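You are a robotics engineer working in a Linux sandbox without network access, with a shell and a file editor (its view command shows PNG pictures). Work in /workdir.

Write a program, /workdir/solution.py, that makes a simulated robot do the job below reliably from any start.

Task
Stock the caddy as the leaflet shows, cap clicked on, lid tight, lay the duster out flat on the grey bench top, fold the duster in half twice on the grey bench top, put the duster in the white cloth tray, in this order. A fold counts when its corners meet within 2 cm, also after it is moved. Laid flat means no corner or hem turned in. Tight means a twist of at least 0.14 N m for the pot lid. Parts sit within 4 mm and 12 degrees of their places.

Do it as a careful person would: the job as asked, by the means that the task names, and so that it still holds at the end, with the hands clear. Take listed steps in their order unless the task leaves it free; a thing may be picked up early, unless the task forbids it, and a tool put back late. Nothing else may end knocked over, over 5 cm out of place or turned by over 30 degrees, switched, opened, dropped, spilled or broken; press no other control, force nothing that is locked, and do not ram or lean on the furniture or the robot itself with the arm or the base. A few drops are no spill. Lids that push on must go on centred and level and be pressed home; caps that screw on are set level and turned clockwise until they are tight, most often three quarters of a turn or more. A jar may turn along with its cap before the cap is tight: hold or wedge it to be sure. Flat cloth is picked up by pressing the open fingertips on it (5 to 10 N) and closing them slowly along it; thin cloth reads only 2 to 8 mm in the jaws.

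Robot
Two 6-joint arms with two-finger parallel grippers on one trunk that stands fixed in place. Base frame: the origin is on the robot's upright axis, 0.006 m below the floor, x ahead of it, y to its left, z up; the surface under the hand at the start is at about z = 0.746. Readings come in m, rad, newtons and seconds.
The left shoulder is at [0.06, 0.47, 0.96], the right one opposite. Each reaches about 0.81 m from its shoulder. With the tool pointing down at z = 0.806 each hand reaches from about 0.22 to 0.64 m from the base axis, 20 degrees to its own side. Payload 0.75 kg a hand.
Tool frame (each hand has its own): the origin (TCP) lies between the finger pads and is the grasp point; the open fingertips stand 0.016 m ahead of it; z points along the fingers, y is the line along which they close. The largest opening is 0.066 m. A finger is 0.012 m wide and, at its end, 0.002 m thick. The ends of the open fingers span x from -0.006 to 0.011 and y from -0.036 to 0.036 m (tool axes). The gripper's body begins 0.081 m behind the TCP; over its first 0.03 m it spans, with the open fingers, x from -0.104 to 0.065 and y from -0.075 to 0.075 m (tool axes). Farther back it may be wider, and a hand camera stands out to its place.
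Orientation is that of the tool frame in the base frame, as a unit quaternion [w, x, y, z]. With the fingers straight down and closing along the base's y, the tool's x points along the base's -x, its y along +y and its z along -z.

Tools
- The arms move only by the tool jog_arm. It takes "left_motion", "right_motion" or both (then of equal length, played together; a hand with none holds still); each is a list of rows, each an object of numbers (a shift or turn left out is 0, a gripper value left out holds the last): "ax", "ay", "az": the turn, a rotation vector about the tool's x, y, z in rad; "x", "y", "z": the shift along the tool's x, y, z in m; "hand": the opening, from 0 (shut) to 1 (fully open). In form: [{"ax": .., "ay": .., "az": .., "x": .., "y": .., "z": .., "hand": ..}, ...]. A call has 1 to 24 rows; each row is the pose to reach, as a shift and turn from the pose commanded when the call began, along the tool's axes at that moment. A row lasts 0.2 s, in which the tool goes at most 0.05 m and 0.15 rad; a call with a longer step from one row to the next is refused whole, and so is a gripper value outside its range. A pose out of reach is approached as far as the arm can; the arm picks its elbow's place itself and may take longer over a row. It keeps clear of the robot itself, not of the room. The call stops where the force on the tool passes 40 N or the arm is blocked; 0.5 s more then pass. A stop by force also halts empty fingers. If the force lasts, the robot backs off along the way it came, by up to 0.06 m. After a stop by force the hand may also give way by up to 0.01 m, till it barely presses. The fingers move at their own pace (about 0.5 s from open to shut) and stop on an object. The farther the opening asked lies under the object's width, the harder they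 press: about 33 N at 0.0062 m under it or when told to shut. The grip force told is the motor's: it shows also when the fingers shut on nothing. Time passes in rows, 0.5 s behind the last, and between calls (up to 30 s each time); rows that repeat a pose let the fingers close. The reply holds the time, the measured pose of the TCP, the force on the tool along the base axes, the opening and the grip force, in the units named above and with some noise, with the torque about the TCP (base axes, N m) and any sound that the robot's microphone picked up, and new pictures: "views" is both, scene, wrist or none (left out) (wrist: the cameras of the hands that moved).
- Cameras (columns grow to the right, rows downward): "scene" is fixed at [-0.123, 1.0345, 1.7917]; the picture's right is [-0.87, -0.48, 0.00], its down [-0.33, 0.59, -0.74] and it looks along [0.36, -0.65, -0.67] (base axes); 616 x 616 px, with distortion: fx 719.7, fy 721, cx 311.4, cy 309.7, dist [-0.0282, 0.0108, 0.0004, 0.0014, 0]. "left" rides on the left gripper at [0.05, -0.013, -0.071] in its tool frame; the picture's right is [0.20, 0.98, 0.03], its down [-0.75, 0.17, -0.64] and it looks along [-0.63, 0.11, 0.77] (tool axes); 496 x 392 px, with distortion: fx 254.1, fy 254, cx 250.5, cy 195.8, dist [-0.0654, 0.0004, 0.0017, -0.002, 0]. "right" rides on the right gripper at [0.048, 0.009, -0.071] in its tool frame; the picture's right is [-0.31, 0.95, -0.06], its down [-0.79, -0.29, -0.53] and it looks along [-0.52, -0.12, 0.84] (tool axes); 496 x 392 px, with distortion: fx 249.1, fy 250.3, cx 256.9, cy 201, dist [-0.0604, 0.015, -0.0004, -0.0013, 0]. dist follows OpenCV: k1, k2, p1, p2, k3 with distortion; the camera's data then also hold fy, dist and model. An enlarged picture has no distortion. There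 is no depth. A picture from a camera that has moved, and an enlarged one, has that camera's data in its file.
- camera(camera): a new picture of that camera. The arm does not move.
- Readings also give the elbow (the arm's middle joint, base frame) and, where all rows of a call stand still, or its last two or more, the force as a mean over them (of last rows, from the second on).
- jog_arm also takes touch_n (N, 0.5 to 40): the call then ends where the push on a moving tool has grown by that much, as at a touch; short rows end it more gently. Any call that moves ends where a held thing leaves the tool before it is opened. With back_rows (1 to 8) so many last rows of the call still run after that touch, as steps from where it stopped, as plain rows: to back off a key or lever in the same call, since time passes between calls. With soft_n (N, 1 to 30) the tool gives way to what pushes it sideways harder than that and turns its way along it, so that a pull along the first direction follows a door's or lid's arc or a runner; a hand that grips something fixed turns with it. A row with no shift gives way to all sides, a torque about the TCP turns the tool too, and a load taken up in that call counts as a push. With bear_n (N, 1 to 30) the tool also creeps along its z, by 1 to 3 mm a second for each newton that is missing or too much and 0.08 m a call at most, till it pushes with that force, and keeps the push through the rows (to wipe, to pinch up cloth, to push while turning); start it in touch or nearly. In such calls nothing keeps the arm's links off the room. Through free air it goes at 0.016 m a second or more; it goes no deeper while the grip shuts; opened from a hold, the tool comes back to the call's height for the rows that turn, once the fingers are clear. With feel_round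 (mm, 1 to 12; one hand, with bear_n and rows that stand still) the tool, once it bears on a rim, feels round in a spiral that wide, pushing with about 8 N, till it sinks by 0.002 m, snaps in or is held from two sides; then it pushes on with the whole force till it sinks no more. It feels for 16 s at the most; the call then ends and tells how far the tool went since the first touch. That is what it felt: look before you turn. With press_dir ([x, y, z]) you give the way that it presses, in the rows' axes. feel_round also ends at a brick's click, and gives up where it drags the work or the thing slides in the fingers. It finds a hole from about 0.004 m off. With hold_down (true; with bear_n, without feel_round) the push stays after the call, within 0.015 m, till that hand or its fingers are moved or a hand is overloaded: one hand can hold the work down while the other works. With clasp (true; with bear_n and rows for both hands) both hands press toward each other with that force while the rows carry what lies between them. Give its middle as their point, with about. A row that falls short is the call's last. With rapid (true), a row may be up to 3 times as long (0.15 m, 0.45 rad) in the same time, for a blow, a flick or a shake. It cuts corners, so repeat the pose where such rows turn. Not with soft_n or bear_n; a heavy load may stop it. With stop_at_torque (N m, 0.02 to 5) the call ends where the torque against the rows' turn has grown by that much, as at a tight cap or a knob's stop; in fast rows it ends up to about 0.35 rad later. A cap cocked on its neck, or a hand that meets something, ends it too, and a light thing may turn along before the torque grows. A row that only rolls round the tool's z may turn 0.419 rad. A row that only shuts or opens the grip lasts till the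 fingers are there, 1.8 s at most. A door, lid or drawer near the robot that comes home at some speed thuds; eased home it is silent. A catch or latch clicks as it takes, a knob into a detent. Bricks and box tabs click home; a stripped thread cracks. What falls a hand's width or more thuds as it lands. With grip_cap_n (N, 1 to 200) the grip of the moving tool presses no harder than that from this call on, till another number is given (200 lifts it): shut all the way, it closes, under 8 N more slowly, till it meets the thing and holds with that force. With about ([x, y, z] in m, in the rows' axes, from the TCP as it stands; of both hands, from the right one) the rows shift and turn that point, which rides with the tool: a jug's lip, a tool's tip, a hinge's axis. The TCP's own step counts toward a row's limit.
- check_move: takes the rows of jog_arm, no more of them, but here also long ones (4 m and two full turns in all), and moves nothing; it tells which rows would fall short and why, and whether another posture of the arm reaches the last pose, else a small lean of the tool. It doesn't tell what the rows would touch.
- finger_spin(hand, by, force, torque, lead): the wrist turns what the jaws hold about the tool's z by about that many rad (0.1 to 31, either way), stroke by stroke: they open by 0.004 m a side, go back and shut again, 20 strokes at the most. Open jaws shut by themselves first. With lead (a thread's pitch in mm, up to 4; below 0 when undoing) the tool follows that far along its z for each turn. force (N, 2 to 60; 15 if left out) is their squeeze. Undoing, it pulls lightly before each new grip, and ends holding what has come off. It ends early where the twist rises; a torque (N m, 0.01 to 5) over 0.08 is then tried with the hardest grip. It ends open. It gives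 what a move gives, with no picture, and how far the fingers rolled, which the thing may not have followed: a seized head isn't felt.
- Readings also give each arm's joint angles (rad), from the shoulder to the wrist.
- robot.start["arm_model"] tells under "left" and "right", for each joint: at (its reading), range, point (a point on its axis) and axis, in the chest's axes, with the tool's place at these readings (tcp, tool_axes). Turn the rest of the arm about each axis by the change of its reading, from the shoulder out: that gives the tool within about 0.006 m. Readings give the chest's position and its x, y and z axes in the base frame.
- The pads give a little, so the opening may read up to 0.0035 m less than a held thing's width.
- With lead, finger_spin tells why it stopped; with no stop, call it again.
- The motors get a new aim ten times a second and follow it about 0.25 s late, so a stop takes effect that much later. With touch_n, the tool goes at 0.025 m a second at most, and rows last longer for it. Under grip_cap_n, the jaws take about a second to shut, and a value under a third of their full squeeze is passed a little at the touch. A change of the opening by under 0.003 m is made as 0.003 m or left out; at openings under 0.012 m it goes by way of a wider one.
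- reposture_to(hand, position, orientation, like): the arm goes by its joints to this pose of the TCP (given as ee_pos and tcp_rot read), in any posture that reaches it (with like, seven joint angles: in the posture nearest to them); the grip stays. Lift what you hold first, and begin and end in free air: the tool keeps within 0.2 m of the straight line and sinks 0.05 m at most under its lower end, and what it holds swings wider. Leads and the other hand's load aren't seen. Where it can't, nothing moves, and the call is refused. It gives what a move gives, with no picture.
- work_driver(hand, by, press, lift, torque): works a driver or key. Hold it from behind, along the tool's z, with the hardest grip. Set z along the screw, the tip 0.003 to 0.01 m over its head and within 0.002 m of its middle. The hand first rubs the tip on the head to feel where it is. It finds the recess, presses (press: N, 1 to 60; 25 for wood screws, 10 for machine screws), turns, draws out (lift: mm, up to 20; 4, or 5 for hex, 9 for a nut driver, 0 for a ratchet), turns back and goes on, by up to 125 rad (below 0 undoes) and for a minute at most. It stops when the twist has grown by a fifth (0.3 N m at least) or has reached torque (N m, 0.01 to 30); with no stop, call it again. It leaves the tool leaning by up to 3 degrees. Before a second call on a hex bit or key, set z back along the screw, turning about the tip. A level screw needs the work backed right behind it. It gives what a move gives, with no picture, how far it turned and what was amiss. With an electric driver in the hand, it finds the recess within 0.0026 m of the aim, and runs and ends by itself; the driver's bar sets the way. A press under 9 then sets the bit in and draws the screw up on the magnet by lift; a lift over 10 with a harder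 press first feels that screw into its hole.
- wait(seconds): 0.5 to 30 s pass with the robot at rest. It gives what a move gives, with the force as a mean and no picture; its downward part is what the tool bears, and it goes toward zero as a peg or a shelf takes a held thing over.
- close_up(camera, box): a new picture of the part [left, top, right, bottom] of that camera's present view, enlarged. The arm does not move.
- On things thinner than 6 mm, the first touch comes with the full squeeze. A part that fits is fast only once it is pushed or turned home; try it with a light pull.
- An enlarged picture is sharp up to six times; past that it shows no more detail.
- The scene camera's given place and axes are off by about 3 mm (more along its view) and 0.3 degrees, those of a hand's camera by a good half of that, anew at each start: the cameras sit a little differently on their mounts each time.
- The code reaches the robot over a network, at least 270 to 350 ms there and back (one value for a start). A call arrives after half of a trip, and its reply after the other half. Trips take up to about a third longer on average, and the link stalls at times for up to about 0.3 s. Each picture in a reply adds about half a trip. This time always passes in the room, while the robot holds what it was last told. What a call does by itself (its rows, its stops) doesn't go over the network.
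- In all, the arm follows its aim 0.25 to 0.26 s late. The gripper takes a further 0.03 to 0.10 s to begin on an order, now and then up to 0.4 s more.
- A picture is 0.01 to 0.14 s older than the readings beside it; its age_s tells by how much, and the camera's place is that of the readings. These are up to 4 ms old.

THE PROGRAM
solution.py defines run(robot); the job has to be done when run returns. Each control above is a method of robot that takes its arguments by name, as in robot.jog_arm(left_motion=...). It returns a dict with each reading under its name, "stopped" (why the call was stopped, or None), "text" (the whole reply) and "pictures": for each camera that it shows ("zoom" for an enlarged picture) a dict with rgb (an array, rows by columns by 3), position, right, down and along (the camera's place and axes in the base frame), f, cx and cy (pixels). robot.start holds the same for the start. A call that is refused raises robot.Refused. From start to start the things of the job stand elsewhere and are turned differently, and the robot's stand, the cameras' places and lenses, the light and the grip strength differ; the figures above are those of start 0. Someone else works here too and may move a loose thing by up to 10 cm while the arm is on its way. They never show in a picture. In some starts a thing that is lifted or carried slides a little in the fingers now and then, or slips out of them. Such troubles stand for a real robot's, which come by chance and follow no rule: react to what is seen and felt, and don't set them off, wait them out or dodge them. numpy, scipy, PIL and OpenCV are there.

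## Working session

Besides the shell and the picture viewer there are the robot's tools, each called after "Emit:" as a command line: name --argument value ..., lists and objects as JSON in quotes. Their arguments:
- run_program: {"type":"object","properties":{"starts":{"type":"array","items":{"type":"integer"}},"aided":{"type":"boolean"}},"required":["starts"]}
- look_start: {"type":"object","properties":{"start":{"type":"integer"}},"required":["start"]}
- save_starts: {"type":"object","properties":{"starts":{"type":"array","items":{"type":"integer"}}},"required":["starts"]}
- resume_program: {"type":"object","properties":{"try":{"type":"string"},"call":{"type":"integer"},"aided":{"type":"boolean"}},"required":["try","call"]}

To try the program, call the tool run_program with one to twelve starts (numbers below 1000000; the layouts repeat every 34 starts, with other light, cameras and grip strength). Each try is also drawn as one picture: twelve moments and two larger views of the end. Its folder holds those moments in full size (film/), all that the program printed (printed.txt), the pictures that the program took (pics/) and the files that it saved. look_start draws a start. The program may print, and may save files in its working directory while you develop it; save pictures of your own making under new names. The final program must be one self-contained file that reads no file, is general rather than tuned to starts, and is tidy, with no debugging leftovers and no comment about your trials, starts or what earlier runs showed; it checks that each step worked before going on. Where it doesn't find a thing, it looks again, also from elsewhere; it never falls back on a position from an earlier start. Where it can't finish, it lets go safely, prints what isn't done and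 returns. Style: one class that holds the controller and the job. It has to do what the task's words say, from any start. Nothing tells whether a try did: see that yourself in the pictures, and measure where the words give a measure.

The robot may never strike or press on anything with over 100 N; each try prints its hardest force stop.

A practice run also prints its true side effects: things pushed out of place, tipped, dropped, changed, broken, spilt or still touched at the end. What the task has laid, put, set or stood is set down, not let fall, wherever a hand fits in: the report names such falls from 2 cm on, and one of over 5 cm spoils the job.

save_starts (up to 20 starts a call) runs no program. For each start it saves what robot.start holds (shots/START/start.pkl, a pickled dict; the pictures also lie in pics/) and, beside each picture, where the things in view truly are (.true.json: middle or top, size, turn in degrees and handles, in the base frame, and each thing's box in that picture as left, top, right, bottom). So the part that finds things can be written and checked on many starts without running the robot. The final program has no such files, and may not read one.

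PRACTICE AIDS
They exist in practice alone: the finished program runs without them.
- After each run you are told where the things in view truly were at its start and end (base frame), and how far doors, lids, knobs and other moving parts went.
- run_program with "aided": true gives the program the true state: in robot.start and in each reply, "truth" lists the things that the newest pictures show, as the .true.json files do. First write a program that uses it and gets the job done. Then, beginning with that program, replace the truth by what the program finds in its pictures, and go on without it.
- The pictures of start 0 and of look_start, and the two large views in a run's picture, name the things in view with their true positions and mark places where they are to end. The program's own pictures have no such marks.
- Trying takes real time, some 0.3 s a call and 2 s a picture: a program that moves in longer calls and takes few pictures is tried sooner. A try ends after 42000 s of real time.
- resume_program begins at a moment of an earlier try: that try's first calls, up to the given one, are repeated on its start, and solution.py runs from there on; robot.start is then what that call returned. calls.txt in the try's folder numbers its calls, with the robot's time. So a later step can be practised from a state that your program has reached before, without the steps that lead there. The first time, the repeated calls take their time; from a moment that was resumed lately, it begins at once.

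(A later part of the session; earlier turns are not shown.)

```bash
cd /workdir && cat src/60_stock.py | head -260
```

```text
    # ------------------------------------------------------------ planning holds

    def ease(self, hand, tool, width, skip, load=None, rises=(0.02, 0.045, 0.075), least=0.0005):
        """How good a pose is that is reached from above: the more, the better; None if it won't do."""
        q = self.posture(hand, tool)
        if joint_room(q) < -0.07 or carry(tool, hand_points(width))[:, 2].min() < self.level - 0.003:
            return None
        way = [q] + [self.posture(hand, shifted(tool, rise * UP)) for rise in rises]
        room = min(map(joint_room, way))
        gap = min(self.clearance(hand, p, width, (*skip, "bench", "duster"), load) for p in way)
        if gap < least or room < -0.07 or np.abs(way[-1] - q).max() > 0.8:
            return None
        return (min(gap, 0.015) * 50 + min(room, 0.2) + 15 * min(room, 0.0) - 0.08 * (abs(q[3]) + abs(q[5]))
                - 2 * max(0.0, 0.95 - q[2]))

    def best_hold(self, hand, load, skip=()):
        """The best way to take a thing with a given grip: (ease, tool pose, opening) or None."""
        name, grip = load
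        frame, count = self.place[name], BARS[name][0] * 2 if name in BARS else 32
        outward = bearing(frame[:3, :3].T @ (frame[:3, 3] - SHOULDER[hand])) * (name not in BARS)
        tools = [frame @ pose(about_z(outward + roll), 0) @ inverse(grip) for roll in np.arange(count) * 2 * np.pi / count]
        tools = [tool for tool in tools if abs(tool[2, 1]) < 0.3 and tool[2, 2] < 0]
        if name in BARS:
            tools = [tool for tool in tools
                     if self.clearance(hand, self.posture(hand, tool), 2 * RADIUS[name], ("duster", *BARS)) > 0.002]
        to_duster = self.place.get("duster", frame)[:3, 3] - frame[:3, 3]
        shunned = 0.7 * unit(to_duster) * (length(to_duster) < 0.14)
        for play in (0.016, 0.01, 0.007):
            width = 2 * RADIUS[name] + play
            options = [(ease - abs(tool[2, 1]) - abs(tool[:3, 1] @ shunned) + 40 * play, tool, width) for tool in tools
                       for ease in [self.ease(hand, tool, width, (name, *skip))] if ease is not None]
            if options:
                return max(options, key=lambda option: option[0])
        return None

    def best_placing(self, hand, load, goal, skip=()):
        """The best tool pose that gives a held thing a pose, turned about the upright at will."""
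        name, grip = load
        options = []
        for yaw in np.arange(32) * np.pi / 16:
            tool = hinge(about_z(yaw), carry(goal, HEIGHT[name] / 2 * UP)) @ goal @ inverse(grip)
            ease = self.ease(hand, tool, 2 * RADIUS[name] + 0.008, skip, load)
            if ease is not None:
                options.append((ease + 0.2 * (name == "stone" and abs(np.sin(2 * yaw)) < 0.1), tool))
        return max(options, key=lambda option: option[0], default=None)

    def best_carry(self, hand, name, goal, skip, grips):
        """Of some (cost, grip), the one that best suits a thing's place and its goal: (ease, grip) or None."""
        random, options = np.random.default_rng(self.mishaps), []
        for cost, grip in grips:
            hold = self.best_hold(hand, (name, grip))
            placing = hold and (goal is None and (0.0,) or self.best_placing(hand, (name, grip), goal, skip))
            if placing:
                options.append((hold[0] + placing[0] - cost + 0.07 * self.mishaps * random.normal(), grip))
        return max(options, key=lambda option: option[0], default=None)

    def seat(self, name, height=None):
        """A part's pose in the caddy, or at another height over it."""
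        hole, home = SEATS[name][:2]
        return self.place["caddy"] @ pose(np.eye(3), [*HOLES[hole][:2], home if height is None else height])

    def waysides(self, name, near, mover):
        """Poses on the bench with room for a thing, in reach of the hands that need it, the best first."""
        spots = self.work_area(0.02)
        room = np.min([distance_to(other, frame, spots + 0.008 * UP)
                       for other, frame in self.place.items() if other != name], 0) - 0.035 * (name in BARS)
        reach = np.array([length(flat(spots - SHOULDER[hand])) for hand in (HANDS if name in BARS else (mover, self.stocker))])
        cost = 0.5 * length(flat(spots - near)) - 4 * np.minimum(room, 0.08) + np.abs(reach - 0.5).sum(0)
        good = (room > 0.04) & (reach.min(0) > 0.3) & (reach.max(0) < 0.68) & (self.bench_margin(spots) > 0.05)
        stances = [np.eye(4)]
        if name in BARS:
            stances = [pose(about_y(way * np.pi / 2), [-way * HEIGHT[name] / 2, 0, RADIUS[name] + 0.002]) for way in (-1, 1)]
        return [shifted(stance, spot) for spot in spots[good][np.argsort(cost[good])][:60:6] for stance in stances]

    # ------------------------------------------------------------ picking and placing

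    def load_pose(self, hand):
        return self.tool(hand) @ self.held[hand][1]

    def holds(self, hand, name):
        return -0.007 < self.width(hand) - 2 * RADIUS[name] < 0.005 and self.now[hand + "_grasp_force"] > 8

    def sight(self, hand, name):
        """Correct a thing's place by a close look from the hand; gives how far it was off."""
        guess, middle = self.place[name], HEIGHT[name] / 2 * UP
        if name in BARS:
            view = self.look(hand, self.extent(name, margin=0.03))
            score, frame = polish([view], outline_of(name), guess, [0.015, 0.04, 0.05, 0.003, 0.001, 0.003], middle)
            self.track_rest([view])
            self.note('sight', name, score, self.miss(name, frame)); self.draw(view, [outline_of(name), outline_of('rest')], [frame, self.place['rest']], name)  #D
        else:
            score, frame = self.confirm(name, hand, guess, 0.012)
        if score < (0.4 if name == "stone" else 0.25):
            self.lost[name] = self.place.pop(name)[:3, 3]
            raise RuntimeError(f"the {name} is not where it was")
        self.place[name] = frame
        return length(carry(frame, middle) - carry(guess, middle))

    def close_on(self, hand, name, frame):
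        """Shut the jaws on a thing that has this pose, which they centre between them."""
        self.play({hand: [self.aim[hand]] * 3}, {hand: np.array([2 * RADIUS[name] + 0.002, 2 * RADIUS[name] - 0.003, 0.0])})
        self.note('closed', hand, name, self.width(hand))  #D
        if not self.holds(hand, name):
            raise RuntimeError(f"the jaws missed the {name}")
        grip = inverse(self.tool(hand)) @ frame
        pinched = carry(grip, carry(inverse(grip), PADS) * UP)
        self.held[hand] = (name, shifted(hinge(swing(grip[:3, 2], grip[:3, 2] * [1, 0, 1]), pinched) @ grip,
                                         -pinched * EY))

    def sees(self, hand, tool, name):
        """Whether a hand at this pose has a thing's foot in its camera's picture."""
        pixel = self.wide_pixels(hand, self.place[name][None, :3, 3], tool @ self.mount[hand])[0]
        return name in BARS or (pixel > 25).all() and (pixel + 25 < self.wide[hand]["rgb"].shape[1::-1]).all()

    def pick(self, hand, name, grip):
        tool = self.best_hold(hand, (name, grip))[1]
        rise = self.extent(name)[:, 2].max() - carry(tool, TIPS)[2] + 0.025
        lookouts = [shifted(tool, (rise + more) * UP - back * flat(tool[:3, 2]))
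                    for more in (0.01, 0.05, 0.1) for back in (0.0, 0.04, 0.08, 0.12, 0.18)]
        lookout = next((lookout for lookout in lookouts if self.sees(hand, lookout, name)
                        and self.clearance(hand, self.posture(hand, lookout), skip=("duster",)) > 0.003), lookouts[0])
        self.travel(hand, self.posture(hand, lookout), OPENING)
        self.sight(hand, name)
        hold = self.best_hold(hand, (name, grip))
        if not hold:
            raise RuntimeError(f"the {name} can't be taken this way")
        _, tool, width = hold
        if np.abs(self.posture(hand, tool) - self.q[hand]).max() > 0.8:
            self.travel(hand, self.posture(hand, shifted(tool, rise * UP)))
        self.slide(hand, shifted(tool, (rise - 0.012) * UP), width=width)
        if name not in BARS and self.sees(hand, self.tool(hand), name) and self.sight(hand, name) > 0.004:
            raise RuntimeError(f"the {name} has moved")
        self.approach(hand, tool, (0.007,))
        self.slide(hand, tool, touching=True)
        self.note('pick', name, (self.tool(hand) - tool)[:3, 3] * 1000, 'lean', np.arccos(-tool[2, 2]), 'play', width - 2 * RADIUS[name], 'room', joint_room(self.q[hand]))  #D
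        self.lost[name] = self.extent(name).mean(0)
        del self.place[name]
        if self.tool(hand)[2, 3] > tool[2, 3] + 0.005:
            raise RuntimeError(f"the fingers don't get round the {name}")
        self.close_on(hand, name, tool @ grip)
        self.slide(hand, shifted(tool, 0.045 * UP), 0.012)

    def put_aside(self, hand):
        """Set the load down on the bench where it can be taken better, and draw the hand back."""
        name = self.held[hand][0]
        placings = (self.best_placing(hand, self.held[hand], goal)
                    for goal in self.waysides(name, self.load_pose(hand)[:3, 3], hand))
        _, tool = next(filter(None, placings), (0, None))
        if tool is None:
            raise RuntimeError(f"there is no room to set the {name} down")
        self.travel(hand, self.posture(hand, shifted(tool, 0.045 * UP)))
        self.approach(hand, tool, (0.008,))
        self.slide(hand, shifted(tool, -0.003 * UP), 0.005, touching=True)
        self.place[name] = self.load_pose(hand)
        if name not in BARS:
            self.place[name] = pose(np.eye(3), flat(self.place[name][:3, 3]) + self.level * UP)
        self.let_go(hand)
        if name in BARS:
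            self.lost[name] = self.extent(name, self.place.pop(name)).mean(0)

    def let_go(self, hand):
        name = self.held[hand][0]
        rise = self.extent(name, self.load_pose(hand))[:, 2].max() - carry(self.tool(hand), TIPS)[2] + 0.035
        self.set_jaws(hand, 2 * RADIUS[name] + 0.009)
        self.held[hand] = None
        self.slide(hand, shifted(self.tool(hand), rise * UP))

    def meeting(self, giver, grip):
        """Tool poses of giver and taker at which a bar passes into the taker's grip."""
        taker, (name, given) = OTHER[giver], self.held[giver]
        random, options = np.random.default_rng(0), []
        for _ in range(700):
            spot = np.array([random.uniform(0.34, 0.44), random.uniform(-0.1, 0.1), self.level + random.uniform(0.07, 0.22)])
            rotation = (about_z(SENSE[giver] * np.pi / 2 + random.uniform(-0.7, 0.7)) @ about_y(random.uniform(0.6, 1.1))
                        @ about_z(random.uniform(-0.6, 0.6)))
            frame = pose(rotation, spot - 0.06 * rotation[:, 2])
            sides = BARS[name][0]
            tools = {giver: min((frame @ pose(about_z(flip), 0) @ inverse(given) for flip in (0, np.pi)), key=lambda tool: tool[2, 2]),
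                     taker: frame @ pose(about_z(random.integers(sides) * 2 * np.pi / sides), 0) @ inverse(grip)}
            postures = {hand: self.posture(hand, tools[hand]) for hand in HANDS}
            room = min(*map(joint_room, postures.values()), joint_room(self.posture(taker, shifted(tools[taker], 0.06 * frame[:3, 2]))))
            if room > 0.1:
                first, second = (carry(tool, hand_points(0.03)[hand_points(0.03)[:, 2] < -0.03]) for tool in tools.values())
                gap = min(length(first[:, None] - second).min(), *(self.clearance(hand, postures[hand]) for hand in HANDS))
                options.append((min(room, 0.4) + 30 * min(gap, 0.04) + 60 * min(gap, 0.025) - 2 * spot[2]
                                - 0.05 * sum(abs(q[3]) + abs(q[5]) for q in postures.values()), tools))
        if not options:
            raise RuntimeError("the hands can't meet")
        return max(options, key=lambda option: option[0])[1]

    def hand_over(self, giver):
        """Pass a bar that one hand holds across to the other, which takes it by its upper end."""
        taker, name = OTHER[giver], self.held[giver][0]
        grips = [grip_of(GRIP_AT[name], lean) for lean in LEANS]
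        placings = [self.best_placing(taker, (name, grip), self.seat(name), ("caddy",)) for grip in grips]
        grip = grips[np.argmax([placing[0] - 0.1 * rank if placing else -9 for rank, placing in enumerate(placings)])]
        tools = self.meeting(giver, grip)
        relation = inverse(tools[giver] @ self.held[giver][1]) @ tools[taker]
        self.travel(giver, self.posture(giver, tools[giver]))
        frame = self.load_pose(giver)
        start = shifted(frame @ relation, 0.06 * frame[:3, 2])
        self.follow({taker: self.route(taker, self.posture(taker, shifted(start, 0.04 * flat(frame[:3, 2]))))
                     + self.straight_path(taker, shifted(start, 0.04 * flat(frame[:3, 2])), start)}, {taker: 0.04})
        views = [self.look(hand, self.extent(name, frame, 0.01)) for hand in HANDS]
        score, seen = self.fit_load(views, name, frame, carry(inverse(self.held[giver][1]), PADS) * UP)
        self.note('meet', score, (inverse(frame) @ seen)[:3, 3] * 1000, np.degrees(turn_vector((inverse(frame) @ seen)[:3, :3])), self.miss(name, seen))  #D
        for view in views: self.draw(view, outline_of(name), seen, 'meet_' + name)  #D
        tool = (seen if score > 0.2 else frame) @ relation
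        self.approach(taker, tool, (0.045, 0.012, 0.0), -frame[:3, 2])
        self.close_on(taker, name, tool @ grip)
        self.held[giver] = None
        self.set_jaws(giver, 0.034)
        self.slide(giver, self.tool(giver) @ pose(np.eye(3), -0.05 * UP))
        spine = self.arm_spine(taker, self.q[taker])[:, :3]
        self.follow({giver: self.route(giver, self.resting_posture(giver, self.caddy_corners(), spine))})

    @staticmethod
    def fit_load(views, name, guess, pivot):
        """The pose of a held part, which may have slid or swung between the pads: (score, pose)."""
        outline, spread = outline_of(name, True), [0.015, 0.05, 0.05 * (name in BARS), 0.002, 0.0012, 0.003]
        rolls = (0.0, np.pi / 6) if name == "rod" else (0.0,)
        options = [polish(views, outline, guess @ pose(about_z(roll), 0), spread, pivot) for roll in rolls]
        slides = np.array([guess @ shifted(hinge(about_y(pitch), pivot), [x, 0, z]) for pitch, x, z in itertools.product(
            sorted(np.arange(-14, 15) * 0.06, key=abs), np.arange(-3, 4) * 0.003, np.arange(-6, 7) * 0.003)])
        scores = np.mean([agreement(view, outline, slides, 0.002) for view in views], 0)
        score, frame = polish(views, outline, slides[scores.argmax()], spread, pivot)
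        return max(options + [(score - 0.04, frame)], key=lambda entry: entry[0])

    def drag(self, name, way):
        """Draw a bar that can't be taken along the bench, with the fingertips on its top."""
        top = self.extent(name).mean(0) + RADIUS[name] * UP
        hand = self.nearer_hand(top)
        tool = self.within_reach(hand, pointing_down(bearing(top - SHOULDER[hand])), top)
        if top[2] > self.level + 0.05 or joint_room(self.posture(hand, tool)) < -0.07:
            raise RuntimeError(f"the {name} is out of reach")
        self.travel(hand, self.posture(hand, shifted(tool, 0.04 * UP)), 0.0)
        self.approach(hand, tool, (0.015, 0.004))
        self.lost[name] = self.place.pop(name)[:3, 3] * UP + flat(top) + way
        path = [self.posture(hand, shifted(tool, part * way)) for part in np.r_[0, 0, np.linspace(0, 1, 10)]]
        self.play({hand: self.lead(hand, path) + self.strain(hand, path[0], 3.5)})
        self.note('dragged', name, (self.tool(hand) - tool)[:3, 3] * 1000, self.force(hand), np.arccos(-tool[2, 2]))  #D
        self.slide(hand, shifted(tool, way + 0.05 * UP))

    def fetch_bar(self, name):
        """Take a bar by its side, if possible with the hand that passes it on."""
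        grips = [(20 * lower + 0.5 * abs(abs(lean) - 1.57) + 90 * ahead, grip_of(LOW_GRIP_AT[name] - lower, lean, ahead))
                 for lower in (0.0, 0.01, 0.02) for lean in (1.57, 1.35, 1.85, 2.15, -1.57, -1.85)
                 for ahead in (-0.004, -0.001, 0.0025)]
        frames = [self.place[name], self.place[name] @ pose(about_y(np.pi), HEIGHT[name] * UP)][:1 if name == "brush" else 2]
        for hand in (OTHER[self.stocker], self.stocker):
            options = []
            for frame in frames:
                self.place[name] = frame
                options += [(*option, frame) for option in [self.best_carry(hand, name, None, (), grips)] if option]
            if options:
                _, grip, self.place[name] = max(options, key=lambda option: option[0])
                self.note('grip', name, carry(inverse(grip), PADS) * 1000, grip[:3, 2])  #D
                return self.pick(hand, name, grip)
        middle, across = self.extent(name).mean(0), unit(np.cross(self.place[name][:3, 2], UP))
```

```bash
cd /workdir && sed -n 260,490p src/60_stock.py
```

```text
        middle, across = self.extent(name).mean(0), unit(np.cross(self.place[name][:3, 2], UP))
        self.drag(name, 0.03 * max((across, -across), key=lambda way: min(
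            self.bench_margin(middle + 0.02 * way) - 0.03,
            *(distance_to(other, frame, middle + 0.02 * way) for other, frame in self.place.items() if other != name))))

    def fetch(self, name):
        """Take a round part into the stocking hand, or else so that it can be put within its reach."""
        grips = [(0.12 * rank, grip_of(GRIP_AT[name], lean)) for rank, lean in enumerate(LEANS)]
        option = self.best_carry(self.stocker, name, self.seat(name), ("caddy", SEATS[name][0]), grips[:-1])
        if option:
            return self.pick(self.stocker, name, option[1])
        grips += [(1.2 + 100 * ahead, grip_of(min(GRIP_AT[name] + 0.007, HEIGHT[name] - 0.5 * ahead), lean, ahead))
                  for ahead in (0.003, 0.006, 0.012, 0.016) for lean in (0.85, 0.92, 0.98)]
        for hand in (self.stocker, OTHER[self.stocker]):
            possible = [entry for entry in grips if self.best_hold(hand, (name, entry[1]))]
            for goal in self.waysides(name, self.place[name][:3, 3], hand):
                option = self.best_carry(hand, name, goal, (), possible)
                if option:
                    self.pick(hand, name, option[1])
                    return self.put_aside(hand)
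        self.lost[name] = self.place.pop(name)[:3, 3]
        raise RuntimeError(f"the {name} is out of reach")

    # ------------------------------------------------------------ stocking

    def track_caddy(self, view):
        """Correct the caddy's place by a hand's close view, or failing that by the scene camera."""
        for view in itertools.chain([view], map(self.look, ["scene"], [self.caddy_corners(margin=0.04)])):
            for reach, angle in [(0.005, 0.0), (0.014, 0.0), (0.014, -0.15), (0.014, -0.3)]:
                guess = hinge(about_z(angle), self.seat("pot")[:3, 3]) @ self.place["caddy"]
                frame, shares, _ = fit_pose([view], caddy_outline, guess, np.array([0, 0, 5, 1, 1, 0]) * reach,
                                            np.geomspace(reach, 0.001, 6))
                self.note('track', shares, self.caddy_fits(view, frame, shares[0], 8 * reach), (frame - self.place["caddy"])[:3, 3] * 1000, self.miss("caddy", frame))  #D
                if self.caddy_fits(view, frame, shares[0], 8 * reach):
                    return self.move_caddy(frame)
            self.draw(view, caddy_outline, frame, 'track')  #D
        self.lost["caddy"] = self.place["caddy"][:3, 3]
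        raise RuntimeError("the caddy is not where it was")

    def check_load(self, hand):
        """Measure how a part sits in the hand, and where the caddy under it stands."""
        name = self.held[hand][0]
        points = np.vstack([self.extent(name, self.load_pose(hand), 0.008),
                            carry(self.seat(name, CADDY_SIZE[2]), box_corners((0.06, 0.06, 0)))])
        views = [self.look(hand, points), self.look("scene", points)]
        guess, pivot = self.load_pose(hand), GRIP_AT[name] * UP
        self.track_caddy(views[0])
        spread = np.array([0.015, 0.05, 0.05 * (name in BARS), 0.002, 0.001, 0.003])
        score, frame = self.fit_load(views, name, guess, pivot)
        self.note('load', name, 'polish', score, (frame - guess)[:3, 3] * 1000)  #D
        frame, found, _ = fit_pose(views, outline_of(name, True), frame, spread / 2, (0.0012, 0.0007), pivot)
        self.note('   fit', found, (frame - guess)[:3, 3] * 1000, np.degrees(turn_vector((inverse(guess) @ frame)[:3, :3])), self.miss(name, frame))  #D
        for view in views: self.draw(view, [outline_of(name), caddy_outline], [frame, self.place["caddy"]], 'held_' + name)  #D
        self.held[hand] = (name, inverse(self.tool(hand)) @ frame)

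    def upright(self, hand, name):
        """The tool pose near the present one that has the load upright at its seat."""
        frame = self.load_pose(hand)
        return pose(swing(frame[:3, 2], UP) @ frame[:3, :3], self.seat(name)[:3, 3]) @ inverse(self.held[hand][1])

    def foot_height(self, hand):
        return self.load_pose(hand)[2, 3] - self.level

    def enter(self, hand, name, aside):
        """Lower a part past the rim, stirring it if it stands on that; gives whether it went in."""
        _, home, rim, _ = SEATS[name]
        tool = shifted(self.upright(hand, name), aside + (rim - home) * UP)
        for gap in (0.008, 0.0035):
            if gap > 0.005 or self.foot_height(hand) > rim + gap + 0.001:
                self.approach(hand, tool, (gap,))
        self.note('over', (self.load_pose(hand) - self.seat(name, rim))[:3, 3] * 1000, self.q[hand])  #D
        self.slide(hand, shifted(tool, -0.004 * UP), 0.003, touching=True)
        for radius in (0.0025, 0.0035, 0.0045, 0.006, 0.0):
            self.note('down', (self.load_pose(hand) - self.seat(name, rim))[:3, 3] * 1000, self.force(hand))  #D
            if self.foot_height(hand) < rim - 0.0025:
                return True
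            if radius:
                self.stir(hand, radius)
        return False

    def sink(self, hand, name):
        """Lower a part that has entered; gives whether it got home without leaning over."""
        _, home, rim, _ = SEATS[name]
        urge, stalls = 0.0, 0
        while stalls < 4:
            before = self.foot_height(hand)
            goal = max(before - (0.005 if before > rim - 0.006 else 0.009), home - 0.002)
            self.slide(hand, shifted(self.upright(hand, name), (goal - home - urge) * UP), 0.005, touching=True)
            self.note('sink', (self.load_pose(hand) - self.seat(name))[:3, 3] * 1000, self.force(hand))  #D
            height = self.foot_height(hand)
            if length(flat((self.load_pose(hand) - self.seat(name))[:3, 3])) > 0.003 + 0.25 * (rim - height):
                return False
            if height < home + 0.002 or name == "cap":
                return True
            urge = np.clip(urge + 0.6 * (height - goal), 0.0, 0.005)
            if height > before - 0.002:
                stalls += 1
                self.stir(hand, 0.003)
        return self.foot_height(hand) < home + 0.004

    def fit_in(self, hand):
        """Bring the held part home in the caddy."""
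        name = self.held[hand][0]
        hole, home, rim, clear = SEATS[name]
        placing = self.best_placing(hand, self.held[hand], self.seat(name), ("caddy", hole))
        if not placing:
            return self.put_aside(hand)
        self.travel(hand, self.posture(hand, shifted(placing[1], (clear - home + 0.03) * UP)))
        for attempt in range(7):
            self.slide(hand, shifted(self.upright(hand, name), (rim - home + 0.012 + 0.006 * (name == "cap")) * UP), 0.012)
            self.check_load(hand)
            if self.load_pose(hand)[2, 2] < np.cos(0.15):
                return self.slide(hand, shifted(self.tool(hand), 0.025 * UP))
            if self.enter(hand, name, 0.002 * (attempt > 1) * heading(attempt * 2.4)) and self.sink(hand, name):
                break
        else:
            raise RuntimeError(f"the {name} doesn't go in")
        if name == "cap":
            for force in (10, 18, 24, 28):
                heard = self.push(hand, force)
                if "snap" in heard or "click" in heard:
                    break
            else:
                self.note('NO SNAP', (self.load_pose(hand) - self.seat(name))[:3, 3] * 1000)  #D
                raise RuntimeError("the cap doesn't click on")
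        self.place[name] = self.load_pose(hand)
        self.seated.append(name)
        self.let_go(hand)

    def check_seat(self, hand, name):
        """Look whether a part that the hand has let go of sits in its place."""
        view = self.look(hand, self.extent(name, margin=0.02))
        guess = self.seat(name) @ pose(about_z(bearing((inverse(self.seat(name)) @ self.place[name])[:, 0])), 0)
        score, frame = polish([view], outline_of(name, True), guess, [0.03, 0.03, 0.2 * (name in BARS), 0.001, 0.001, 0.002], 0 * UP)
        self.note('seat', name, score, (frame - guess)[:3, 3] * 1000, np.degrees(np.arccos(frame[2, 2])), self.miss(name, guess))  #D
        self.draw(view, outline_of(name), frame, 'seat_' + name)  #D
        self.place[name] = self.seat(name)
        if score < 0.17:
            self.seated.remove(name)
            self.lost[name] = self.lost["caddy"] = self.place.pop(name)[:3, 3]
            raise RuntimeError(f"the {name} didn't stay in its place")

    def lid_stroke(self, hand):
        """Tool poses that turn the lid clockwise, as far and as upright as there is room for."""
        frame, options = self.seat("lid"), []
        way = bearing(frame[:3, 3] - SHOULDER[hand])
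        for lean in (0.0, 0.15, 0.3, 0.45, 0.6, 0.75, 0.9):
            runs, last = [[]], None
            for yaw in np.arange(2.6, -2.6, -0.1):
                tool = pose(about_z(way + yaw), frame[:3, 3]) @ inverse(grip_of(0.006, lean))
                q = self.posture(hand, tool)
                if last is not None and np.abs(q - last).max() > 0.35:
                    runs.append([])
                if self.ease(hand, tool, 0.058, ("lid", "pot"), None, (0.025, 0.055), 0.002) is None or q[1] > JOINT_HIGH[1] - 0.03:
                    runs.append([])
                else:
                    runs[-1].append(tool)
                last = q
            stroke = max(runs, key=len)
            bend = min((self.posture(hand, tool)[2] for tool in stroke[len(stroke) // 2:][:1]), default=0.0)
            options.append((min(len(stroke), 16) + 9 * (len(stroke) > 4) - 10 * lean - 8 * max(0.0, 0.85 - bend), stroke))
        stroke = max(options, key=lambda option: option[0])[1]
        if len(stroke) < 4:
            raise RuntimeError("there is no room to turn the lid")
        return stroke[max(0, len(stroke) // 2 - 10):][:20]

    def wedged(self, hand, tools, tilts):
        """Postures that tilt the pot, held by its lid, in its hole."""
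        pivot = self.seat("pot", 0.018)[:3, 3]
        return [self.posture(hand, shifted(hinge(turn(unit(flat(tool[:3, 0])) * tilt), pivot) @ tool, 0.0176 * abs(tilt) * UP))
                for tool, tilt in zip(tools, np.broadcast_to(tilts, len(tools)))]

    def twist(self, hand, stroke, force, tilt=0.0):
        """Turn the lid by one stroke; gives the twist that is felt at its end.

        The pot is kept from turning along by pressing it down, or more firmly by
        tilting it so that it wedges in its hole.
        """
        def aims(tools, parts):
            path = self.wedged(hand, tools, tilt * np.array(parts))
            return {hand: self.lead(hand, path) + [self.strain(hand, q, force * part) for q, part in zip(path, parts)]}

        self.approach(hand, stroke[0], (0.016, 0.005, 0.0))
        self.set_jaws(hand, 0.0)
        if not self.holds(hand, "lid"):
            raise RuntimeError("the jaws missed the lid")
        self.play(aims(stroke[:1] * 4, (0.25, 0.5, 0.75, 1.0)))
        stopped = self.play(aims(stroke, [1.0] * len(stroke)), stop_at_torque=0.24)["stopped"] or ""
        felt = 0.24 if "torque" in stopped else self.now[hand + "_moment"][2]
        self.note('twist', force, tilt, felt, self.force(hand), self.now[hand + '_moment'], self.width(hand), self.now[hand + '_grasp_force'])  #D
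        end = np.argmax([tool[:3, 1] @ self.tool(hand)[:3, 1] for tool in stroke])
        self.play(aims([stroke[end]] * 3, (0.6, 0.2, 0.0)))
        self.set_jaws(hand, 0.058)
        raised = [shifted(tool, 0.05 * UP) for tool in stroke[end::-1]]
        self.follow({hand: self.straight_path(hand, stroke[end], raised[0]) + self.straight_path(hand, raised[0], raised[-1])})
        view = self.look(hand, self.extent("pot", margin=0.035))
        self.note('REL', [(self.true(n)['yaw'], self.true(n)['tilt'], self.true(n)['centre'][2]) for n in ('lid', 'pot', 'caddy') if self.true(n)])  #D
        self.track_caddy(view)
        return felt

    def tighten_lid(self):
        """Run the lid down its thread, then turn it against the wedged pot till it resists."""
        hand, tilt, firm = self.stocker, 0.19, 0
        stroke = inverse(pose(np.eye(3), self.seat("lid")[:3, 3])) @ self.lid_stroke(hand)
        self.note('stroke', len(stroke), np.arccos(-stroke[0][2, 2]))  #D

        def here(tools):
            return [shifted(tool, self.seat("lid")[:3, 3]) for tool in tools]

        self.travel(hand, self.posture(hand, shifted(here(stroke)[0], 0.05 * UP)), 0.058)
        self.track_caddy(self.look(hand, self.extent("pot", margin=0.035)))
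        while self.lid_turn < 9.0:
            self.twist(hand, here(stroke), 12.0 if self.lid_turn else 7.0)
            self.lid_turn += 0.1 * (len(stroke) - 1)
        ways = [(side, [between(stroke[i], stroke[i + 3], part) for part in np.linspace(0, 1, 10)])
                for side in (-1, 1) for i in range(len(stroke) - 3)]
        side, stroke = max(ways, key=lambda way: min(
            min(joint_room(q), 0.2) + 20 * min(self.clearance(hand, q, 0.046, ("lid", "pot")), 0.012) - 0.03 * way[0]
            for q in self.wedged(hand, here(way[1][::3]), 0.26 * way[0])))
        self.slide(hand, shifted(here(stroke)[0], 0.05 * UP))
        for _ in range(14):
            before = self.place["caddy"]
            felt = self.twist(hand, here(stroke), 6.0, side * tilt)
            dragged = before[:3, 1] @ self.place["caddy"][:3, 0] < -0.07
            firm += int(felt > 0.21) + int(felt > 0.34) + int(dragged)
            if firm >= 2:
                return
            tilt = min(tilt + 0.02 * (felt <= 0.21 and not dragged), 0.32)
        raise RuntimeError("the lid doesn't get tight")
```

```bash
cd /workdir && cat src/40_look.py; cat tmp/g.sh tmp/n.sh
```

```text
    # ------------------------------------------------------------ cameras

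    def camera_frame(self, camera):
        return self.scene_frame if camera == "scene" else self.tool(camera) @ self.mount[camera]

    def wide_pixels(self, camera, points, frame=None):
        """Where points show in a camera's plain picture."""
        wide = self.wide[camera]
        seen = carry(inverse(self.camera_frame(camera) if frame is None else frame), points)
        slopes = np.clip(seen[:, :2] / np.maximum(seen[:, 2:], 1e-3), -1.5, 1.5)
        slopes *= 1 + wide.get("dist", [0.0])[0] * (slopes ** 2).sum(1, keepdims=True)
        return slopes * wide["f"] + [wide["cx"], wide["cy"]]

    def look(self, camera, points=None, margin=6):
        """A new view of a camera: all of it, or enlarged on some points."""
        if points is None:
            picture = self.call("camera", camera=camera)["pictures"][camera]
        else:
            size = np.array(self.wide[camera]["rgb"].shape[1::-1])
            pixels = np.clip(self.wide_pixels(camera, points), 0, size)
            half = np.clip(np.ptp(pixels, axis=0) / 2 + margin, size / 12, size / 2 - 1)
            middle = np.clip((pixels.min(0) + pixels.max(0)) / 2, half, size - 1 - half)
            box = [int(value) for value in np.r_[middle - half, middle + half]]
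            picture = self.call("close_up", camera=camera, box=box)["pictures"]["zoom"]
        grey = self.grey[camera, points is not None]
        if camera == "scene":
            return make_view(picture, self.scene_frame, grey)
        tool = camera_pose(picture) @ inverse(self.told_mount[camera])
        self.q[camera] = self.sharpen(camera, self.q[camera], tool)
        return make_view(picture, self.camera_frame(camera), grey)

    def balance(self, camera, centre):
        """Correct the white balance of a camera's plain and enlarged pictures by the bench round a place."""
        spots = level_grid(centre, 0.22, 0.008).reshape(-1, 3)
        for enlarged in (False, True):
            view = self.look(camera, spots if enlarged else None)
            colours = sample(view["image"], project(view, spots))
            value = colours.mean(1)
            plain = (value > 0.4) & (np.ptp(colours, axis=1) < 0.35 * value)
            if plain.sum() > 60:
                self.grey[camera, enlarged] *= np.percentile(colours[plain], 60, axis=0)

    def gaze(self, hand):
        """The direction, in tool axes, in which the hand's camera sees past the fingers."""
        tips = unit(TIP * UP - self.mount[hand][:3, 3])
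        return about_y(0.2) @ unit(tips * [1, 0, 1])

    def viewing_pose(self, hand, target, rotation, distance):
        return pose(rotation, target - rotation @ (self.gaze(hand) * distance + self.mount[hand][:3, 3]))

    def arm_spine(self, hand, q):
        """Points along an arm, with the radius that it has there."""
        elbow, tool = arm_frames(hand, q + self.zero[hand])
        wrist, body = carry(tool, [[0, 0, -HAND_LENGTH], [-0.02, 0, -0.1]])
        links = [(SHOULDER[hand] - 0.12 * UP, elbow, 0.06), (elbow, wrist, 0.055), (wrist, body, 0.09),
                 (body, tool[:3, 3], 0.045)]
        return np.vstack([np.c_[np.linspace(a, b, 7), np.full(7, radius)] for a, b, radius in links])

    def hidden(self, hand, q, points):
        """The share of some points that an arm would hide from the scene camera."""
        spine = self.arm_spine(hand, q)
        gaps = segment_gap(spine[:, None, :3], self.scene_frame[:3, 3], np.asarray(points)[None])
        return (gaps < spine[:, 3:]).any(0).mean()

    def resting_posture(self, hand, points=None, away_from=None):
        """A raised posture near the present one that hides little and leaves room for the other arm."""
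        options = []
        for inward, reach in itertools.product(np.arange(-1.75, 0.6, 0.25), (0.22, 0.34, 0.46)):
            way = SENSE[hand] * inward
            q = backward(hand, pose(pointing_down(way), SHOULDER[hand] + reach * heading(way) + 0.11 * UP))
            cost = 0.02 * np.abs(q - self.q[hand])[:3].sum()
            if points is not None:
                cost += self.hidden(hand, q, points)
            if away_from is not None:
                spine = self.arm_spine(hand, q)
                cost += 20 * max(0.0, 0.2 - (length(spine[:, None, :3] - away_from).min(1) - spine[:, 3]).min())
            options.append((cost, q))
        return min(options, key=lambda option: option[0])[1]

    # ------------------------------------------------------------ calibration

    def caddy_corners(self, frame=None, margin=0.0):
        frame = self.place["caddy"] if frame is None else frame
        return carry(frame, box_corners(np.array(CADDY_SIZE) + [2 * margin, 2 * margin, 0]))

    @staticmethod
    def caddy_fits(view, frame, share, least=0.1):
        """Whether the share of the caddy's outline that was found is most of what shows of it."""
        points = carry(frame, np.vstack([edge[0] for edge in caddy_outline(None)]))
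        blue = cv2.dilate(tint(view, "blue"), np.ones((5, 5)))
        return share > max(least, 0.6 * (sample(blue, project(view, points)) > 0.4).mean())

    def search_caddy(self):
        """The caddy's pose as the scene camera sees it, with the fit's information, or None."""
        view = self.look("scene")
        grid = level_grid(np.array([0.45, 0.0, self.level + CADDY_SIZE[2]]), 0.9, 0.004)[:, 90:-90]
        chart = sample(np.minimum(tint(view, "blue"), 1), project(view, grid))
        tried, found = [], []
        for _, top in match_pattern(chart, grid, caddy_pattern, 0.125, np.arange(72) * np.pi / 36):
            guess = shifted(top, -CADDY_SIZE[2] * UP)
            if any(np.abs(self.caddy_corners(guess) - corners).max() < 0.05 for corners in tried):
                continue
            tried.append(self.caddy_corners(guess))
            view = self.look("scene", self.caddy_corners(guess, 0.015))
            frame, shares, information = align_caddy(view, guess)
            self.note('search_caddy', shares, self.caddy_fits(view, frame, shares[0]), frame[:3, 3])  #D
            if shares[0] > 0.55 - 0.04 * len(self.seated) and self.caddy_fits(view, frame, shares[0]) and frame[2, 2] > 0.98:
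                found.append((shares[0], frame, information))
            if len(tried) == 4 or shares[0] > 0.8:
                break
        return max(found, key=lambda entry: entry[0])[1:] if found else None

    def move_caddy(self, frame):
        self.place["caddy"] = pose(about_z(bearing(frame[:, 0])), flat(frame[:3, 3]) + self.level * UP)
        for name in self.seated:
            self.place[name] = self.seat(name)

    def refind_caddy(self):
        """Look for the caddy again; gives how far it has moved."""
        before = self.caddy_corners()
        for margin in (0.08, 0.02, 0.16):
            self.park(np.vstack([before, self.caddy_corners(margin=margin)]))
            found = self.search_caddy()
            if found:
                self.move_caddy(found[0])
                view = self.look("scene", self.caddy_corners(margin=0.015))
                self.move_caddy(fit_pose([view], caddy_outline, self.place["caddy"], [0, 0, 0.05, 0.01, 0.01, 0],
                                         (0.008, 0.004, 0.002, 0.001))[0])
                return length(self.caddy_corners() - before).max()
        raise RuntimeError("the caddy was not found")

    def find_caddy(self):
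        """Find the caddy, and level the scene camera and take the bench's height by it."""
        middle = np.array([0.45, 0.1, self.level])
        area = level_grid(middle, 0.5, 0.05)[:, 6:-5].reshape(-1, 3)
        for points in (area, area[area[:, 1] > 0.2], area[area[:, 1] < 0.2]):
            self.park(points)
            self.balance("scene", middle)
            found = self.search_caddy()
            if found:
                break
        else:
            raise RuntimeError("the caddy was not found")
        seen, information = inverse(self.scene_frame) @ found[0], found[1]
        told = camera_pose(self.wide["scene"])
        root = np.linalg.cholesky(information).T

        def unpack(x):
            return told @ nudge(x[:6]), pose(about_z(bearing(found[0][:, 0]) + x[6]), found[0][:3, 3] + x[7:])

        def misfit(x):
            camera, caddy = unpack(x)
            return np.r_[root @ six_of(inverse(camera @ seen) @ caddy), x[:3] / 0.004, x[3:6] / 0.003]

        self.scene_frame, self.place["caddy"] = unpack(least_squares(misfit, np.zeros(10), x_scale=0.003).x)
        self.level = self.place["caddy"][2, 3]
        self.stocker = self.nearer_hand(self.place["caddy"][:3, 3])

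    def find_bench(self):
        view = self.look("scene")
        grid = level_grid(np.array([0.55, 0.0, self.level]), 1.1, 0.01)
        pixels = project(view, grid)
        pale = np.maximum(tint(view, "grey"), ramp(view["hsv"][..., 2], 0.7, 0.9)).astype(np.float32)
        chart = (sample(pale, pixels) - 0.5) * in_picture(view, pixels, 6)
        allowed = (np.abs(grid[..., 0] - 0.55) < 0.25) & (np.abs(grid[..., 1]) < 0.6)
        self.bench = match_pattern(chart, grid, bench_pattern, 0.75, np.arange(-2.5, -0.6, 0.025), allowed)[0][1]

    def bench_margin(self, spots):
        """How far places lie inside the bench's edges."""
        x, y, _ = np.moveaxis(carry(inverse(self.bench), spots), -1, 0)
        return np.minimum(-outside_box(x, y, BENCH_SIZE) - 0.01, spots[..., 0] - PLATFORM_EDGE - 0.04)

    def calibration_postures(self, hand, count):
        """Raised postures, as unlike each other as can be, from which the hand sees the caddy."""
        random = np.random.default_rng(0)
        target = carry(self.place["caddy"], CADDY_SIZE[2] * UP)
        way, far = bearing(target - SHOULDER[hand]), length(flat(target - SHOULDER[hand]))
        blocker = self.arm_spine(OTHER[hand], self.q[OTHER[hand]])
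        options = []
        for _ in range(2500):
            rotation = pointing_down(way + random.uniform(-1.7, 1.7), random.uniform(0, 1.2),
                                     way + random.uniform(-2.2, 2.2))
            tool = self.viewing_pose(hand, target, rotation, random.uniform(0.3, max(0.5, far - 0.2)))
            q = self.posture(hand, tool)
            eye = carry(tool, self.mount[hand][:3, 3])
            if (joint_room(q) > 0.12 and abs(q[3]) < 1.3 and abs(q[5]) < 1.9 and unit(eye - target)[2] > 0.42
                    and self.clearance(hand, q) > 0.07 and tool[2, 3] > self.level + 0.21
                    and (segment_gap(blocker[:, :3], eye, target) > blocker[:, 3] + 0.05).all()):
                options.append(q)
        if len(options) < count:
            return []
        options = np.array(options)
        spread = options * [2.0, 2.0, 1.5, 1.0, 1.5, 0.8]
        chosen = [length(options - self.q[hand]).argmin()]
        while len(chosen) < count:
            chosen.append(length(spread[:, None] - spread[chosen]).min(1).argmax())
        tour = [chosen.pop(0)]
        while chosen:
            tour.append(chosen.pop(np.abs(options[chosen] - options[tour[-1]]).max(1).argmin()))
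        return options[tour]

    def calibrate(self, hand):
        """Find how an arm stands, where its joints' zeros lie and how its camera sits."""
        mount, sightings = self.told_mount[hand], []
        spread = np.array([0.005, 0.005, 0.02, 0.008, 0.008, 0.004, 0.008, 0.008, 0.05, 0.04, 0.05,
                           0.002, 0.002, 0.002, 0.0015, 0.0015, 0.002])

        def adopt(x):
            x = x * spread
            self.stand[hand] = shifted(hinge(turn(x[:3]), SHOULDER[hand]), x[3:6])
            self.zero[hand], self.mount[hand] = np.r_[0.0, x[6:11]], mount @ nudge(x[11:])

        def misfit(x):
            adopt(x)
            return np.concatenate([root @ six_of(inverse(self.tool(hand, q) @ self.mount[hand] @ seen) @ caddy)
                                   for q, seen, root, caddy in sightings] + [x])

        x = np.zeros(len(spread))
        adopt(x)
        for q in self.calibration_postures(hand, 7):
            self.travel(hand, q)
            if len(sightings) < 2:
                self.balance(hand, self.place["caddy"][:3, 3] - 0.1 * EX)
            view = self.look(hand, self.caddy_corners(), 14 if len(sightings) > 1 else 34)
            frame, shares, information = align_caddy(view, self.place["caddy"])
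            self.note('calib', hand, shares, (frame - self.place["caddy"])[:3, 3] * 1000)  #D
            if shares[0] > 0.55:
                doubt = np.linalg.inv(information) + np.diag([5e-4] * 3 + [2e-4] * 3) ** 2
                sightings.append((self.q[hand], inverse(view["frame"]) @ frame,
                                  np.linalg.cholesky(np.linalg.inv(doubt)).T, self.place["caddy"]))
                x = least_squares(misfit, x, loss="soft_l1", f_scale=3.0, max_nfev=12).x
                adopt(x)
        self.note('calibrated', hand, len(sightings), np.degrees(self.zero[hand]), x, np.abs(misfit(x)[:-17]).max(initial=0))  #D
        return len(sightings) >= 4
#!/bin/bash
# g.sh RUN... : notes and SNAP pictures
A=""; for r in "$@"; do d=$(basename runs/${r}*); grep -v 'MARK\| aim ' runs/$d/notes.txt | cut -c1-220; N=$(grep ' SNAP \| cloth ' runs/$d/notes.txt | tail -n +2 | sed 's/^\[\([0-9]*\) [0-9.]*\] cloth.*/f\1/; s/^\[\([0-9]*\).*/\1/' | tr '\n' ','); A="$A $d:${N%,}"; done; python tmp/show.py ${C:-4} ${W:-400} $A
#!/bin/bash
# usage: n.sh RUNGLOB 'regex' [width]
for d in /workdir/runs/$1; do echo "== $(basename $d)"; grep -E "$2" $d/notes.txt | sed -e "s/('vs truth', /(/" -e 's/  */ /g' | cut -c1-${3:-170}; done
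```

```bash
cd /workdir && grep -v 'calib\|search_caddy' runs/085_start8/notes.txt | sed -e "s/('vs truth', /(/" -e 's/  */ /g' | cut -c1-190 | sed -n 1,90p; cat tmp/show.py
```

```text
[9 9.2] confirm leaflet scene 0.9615 0.6767 [615.71 271.36 733.54] -90.327 ([-20.0, 1.5, 3.0], -90.0, 0)
[9 9.2] first 0.8916
[9 9.2] duster 0.7984 ([9.7, 5.6, 26.5], None, None)
[10 9.2] confirm tray scene 0.7501 0.9766 [ 634.64 -379.32 733.54] 82.3578 ([3.0, 1.0, 0.5], -98.0, 0)
[10 9.2] first 0.7321
[11 9.2] confirm rest scene 0.8122 0.7845 [ 358.78 -426.4 733.54] 57.3245 ([3.3, -0.4, -0.0], -123.0, 0)
[11 9.2] first 0.8125
[12 9.2] confirm lid scene 1.0 0.9167 [373.56 171.73 733.54] -0.0 ([0.3, -0.2, 0.2], 154.0, 0)
[12 9.2] first 0.9768
[13 9.2] confirm cap scene 1.0 0.9875 [335.42 287.43 733.54] -0.0 ([0.6, -0.7, 0.5], 75.0, 0)
[13 9.2] first 0.9431
[14 9.2] confirm can scene 0.6396 0.7826 [314.92 433.03 733.54] -0.0 ([-0.5, -0.2, 0.5], -8.0, 0)
[14 9.2] first 0.527
[15 9.2] confirm oil scene 1.0 0.8889 [258.34 174.6 733.54] -0.0 ([1.1, -0.9, -0.0], -63.0, 0)
[15 9.2] first 0.9504
[16 9.2] confirm pot scene 1.0 1.0 [399.78 456.31 733.54] 0.0 ([-0.8, -0.5, -0.0], 59.0, 0)
[16 9.2] first 0.958
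[54 90.0] RESYNC left [ 30.87 -9.64 2.64 -11.68 20.44 26.75]
[59 93.4] MARK cal real 101 cpu 10
[61 98.7] confirm can left 0.4538 0.8447 [315.28 432.97 733.54] 0.0 ([-0.2, -0.3, 0.5], -8.0, 0)
[63 100.7] confirm can left 0.4961 0.835 [315.31 432.95 733.54] 0.0 ([-0.2, -0.3, 0.5], -8.0, 0)
[65 104.8] pick can [-0.25 1.46 -0.96] lean 0.0 play 0.016 room 0.2967
[66 106.4] closed left can 0.0336
[71 114.7] track [0.24] True [ 0.08 -0.28 0. ] ([0.1, -0.2, 0.0], -72.0, 0)
[71 114.7] load can polish 0.493 [ 0.07 -0.19 -0.36]
[71 114.7] fit [0.9 0.48] [ 0.04 -0.23 0.13] [-0.02 -0.3 -0. ] ([0.3, -0.3, 0.4], -16.0, 0)
[73 118.9] over [ 2.67 -0.01 4.8 ] [0.23 0.53 1.54 0.03 1.1 0. ]
[74 120.8] down [-0.28 1.2 -3.91] [1.1 0. 0.2]
[75 122.2] sink [-0.64 0.33 13.88] [ 0.5 -0.1 1.1]
[76 123.9] sink [-0.66 0.72 3.3 ] [ 0.6 -1. 0.8]
[77 125.3] sink [-0.04 0.49 0.65] [-1.5 0.7 7.4]
[80 128.6] seat can 0.5048 [-0.37 0.18 -2.06] 0.5683 ([0.4, -0.8, 0.5], -15.0, 0)
[82 133.1] confirm oil left 0.8899 0.8384 [258.19 173.96 733.54] 0.0 ([0.9, -1.5, -0.0], -63.0, 0)
[84 135.2] confirm oil left 0.8598 0.8182 [258.44 174.18 733.54] 0.0 ([1.2, -1.3, -0.0], -63.0, 0)
[86 139.6] pick oil [-0.29 -0.59 0.01] lean 0.0 play 0.016 room 0.5199
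[87 141.5] closed left oil 0.0264
[92 147.9] track [0.29] True [-0.27 -0.14 0. ] ([-0.2, -0.4, 0.0], -72.0, 0)
[92 147.9] load oil polish 0.2615 [ 6.95 -13.32 -16.02]
[92 147.9] fit [0.84 0. ] [ 7.33 -13.47 -15.97] [ 0.95 -18.31 0.14] ([-1.1, 0.4, -18.1], -79.0, 0)
[97 154.5] track [0.3] True [-0.17 0.13 0. ] ([-0.4, -0.3, 0.0], -72.0, 0)
[97 154.5] load oil polish 0.3142 [0.24 0.46 0.47]
[97 154.5] fit [0.76 0.03] [0.54 0.4 0.4 ] [ 0.83 0.24 -0. ] ([-3.7, 4.7, -16.9], -81.0, 18)
[99 159.0] over [0. 0.99 2.3 ] [ 0.41 0.87 0.98 -0.14 1.6 -0.58]
[100 160.7] down [ 1.44 0.73 -4.23] [ 1. -0.5 0.8]
[101 162.1] sink [ 0.36 0.96 14.09] [ 1.9 -0.5 1.5]
[102 163.9] sink [0.32 0.02 4.67] [ 0.1 -0.9 0.5]
[103 165.5] sink [ 1.96 -1.62 1.79] [ 1.5 -0.4 6.7]
[106 168.8] seat oil 0.2233 [-1.08 0.17 0.39] 5.1235 ([4.2, 39.1, 14.0], 8.0, 90)
[108 174.9] confirm pot left 1.0 1.0 [399.91 456.26 733.54] 0.0 ([-0.7, -0.6, -0.0], 59.0, 0)
[110 177.1] confirm pot left 1.0 1.0 [400.05 455.84 733.54] 0.0 ([-0.5, -1.0, -0.0], 59.0, 0)
[111 179.5] RESYNC left [ -4.75 29.67 -1.19 -28.4 1.31 16.01]
[112 181.0] pick pot [0.21 0.97 0.34] lean 0.0 play 0.016 room 0.469
[113 182.8] closed left pot 0.0427
[118 191.2] track [0.18] True [ 0.5 -0.08 0. ] ([0.1, -0.3, 0.0], -72.0, 0)
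[118 191.2] load pot polish 0.5719 [ 1.06 -0.77 0.44]
[118 191.2] fit [1. 0.26] [ 0.92 -0.68 0.13] [-0.07 -1.22 -0. ] ([1.2, -0.0, 0.6], 34.0, 0)
[120 195.4] over [-1.44 0.07 3.1 ] [0.43 0.83 1.09 0.03 1.28 0.01]
[121 197.2] down [ 0.79 0.6 -5.36] [-0.4 0.1 1.4]
[122 198.7] sink [ 0.72 -0.93 11.17] [0.3 1. 0.4]
[123 200.3] sink [1.04 0.2 0.71] [-4.5 1.8 2.1]
[126 203.5] seat pot 0.8843 [-0.12 -0.19 -0.7 ] 1.2263 ([0.2, -0.9, -0.0], 34.0, 0)
[128 209.6] confirm cap left 1.0 1.0 [335.7 287.34 733.54] 0.0 ([0.9, -0.8, 0.5], 75.0, 0)
[130 211.8] confirm cap left 1.0 1.0 [335.66 287.23 733.54] 0.0 ([0.9, -0.9, 0.5], 75.0, 0)
[132 215.4] pick cap [-0. 1.01 0.4 ] lean 0.0 play 0.016 room 0.382
[133 217.1] closed left cap 0.0331
[138 225.0] track [0.2] True [ 0.06 0.19 -0. ] ([0.2, -0.1, -0.0], -72.0, 0)
[138 225.0] load cap polish 0.403 [ 0.07 -0.81 0.08]
[138 225.0] fit [0.71 0.36] [ 0.07 -0.48 0.02] [-0.13 -0.58 0. ] ([-0.6, 0.0, -0.1], 93.0, 0)
[140 229.1] over [2.03 1.53 4.55] [0.23 0.51 1.52 0.02 1.14 0.03]
[141 231.0] down [-1.14 -1.03 -4.77] [0.2 0.7 2.4]
[142 232.4] >> jog_arm None | heard: snap
[142 232.4] sink [0.33 0.15 0.45] [ 1.1 -0.6 8.9]
[146 245.0] NO SNAP [-0.74 0.35 -3.85]
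[146 245.0] FAILED stock ('cap',) the cap doesn't click on
[153 253.3] track [0.18] True [-0.04 0.07 -0. ] ([0.2, -0.1, -0.0], -72.0, 0)
[153 253.3] load cap polish 0.3842 [ 1.28 -0.42 3.01]
[153 253.3] fit [0.69 0.31] [ 0.5 -0.13 3.66] [-1.02 -0.13 -0. ] ([0.2, -0.3, 0.0], 89.0, 1)
[154 256.2] FAILED stock ('cap',) something is in the hand's way
[161 264.1] track [0.16] True [-0.17 0.03 -0. ] ([-0.0, -0.0, -0.0], -72.0, 0)
[161 264.1] load cap polish 0.3243 [ 0.79 -0.53 -0.2 ]
[161 264.1] fit [0.7 0.17] [ 0. -0.19 0.16] [-0.43 0.49 -0. ] ([0.0, -0.3, -0.8], 90.0, 2)
[162 266.8] FAILED stock ('cap',) something is in the hand's way
[169 274.9] track [0.15] True [ 0.11 -0.02 -0. ] ([0.1, -0.1, -0.0], -72.0, 0)
[169 274.9] load cap polish 0.3624 [ 0.22 -0.25 -0.2 ]
[169 274.9] fit [0.78 0.24] [-0.33 -0.08 0.25] [ 0.05 2.14 -0. ] ([0.2, -0.4, 0.1], 90.0, 5)
[171 279.2] FAILED stock ('cap',) something is in the hand's way
[178 287.3] track [0.18] True [-0.16 -0.07 -0. ] ([-0.1, -0.1, -0.0], -72.0, 0)
[178 287.3] load cap polish 0.393 [-0.19 0.16 0.61]
[178 287.3] fit [0.88 0.25] [-0.77 0.33 1.04] [0.62 3.3 0. ] ([-0.7, -0.4, 0.6], 89.0, 8)
[180 291.5] FAILED stock ('cap',) something is in the hand's way
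"""show.py COLS W item... ; item = RUN:N (view of call N), RUN:fN (fit pictures of call N), or a file"""
from dev.util import *
cols,w=int(sys.argv[1]),int(sys.argv[2]);ims=[];C={}
for a in sys.argv[3:]:
    if ':' not in a: L=[cv2.imread(a)]
    else:
        run,ns=a.split(':');L=[]
        for n in ns.split(','):
            if n[0]=='f': L+=[cv2.imread(f) for f in sorted(glob.glob(f'runs/{run}/fit_{int(n[1:]):03d}_*'))]
            else:
                V=C.setdefault(run,None) or views(run);C[run]=V;k=max(k for k in V if k<=int(n));L.append(bgr(load(V[k])['image']))
    for im in L:
        s=w/max(im.shape[:2]);im=cv2.resize(im,None,fx=s,fy=s,interpolation=cv2.INTER_AREA);cv2.putText(im,a[-22:],(3,12),0,.4,(255,255,255));ims.append(im)
H=max(i.shape[0] for i in ims);ims=[np.pad(i,((0,H-i.shape[0]),(0,w-i.shape[1]),(0,0))) for i in ims]
while len(ims)%cols: ims.append(ims[0]*0)
cv2.imwrite('tmp/o.png',np.vstack([np.hstack(ims[i:i+cols]) for i in range(0,len(ims),cols)]))
```

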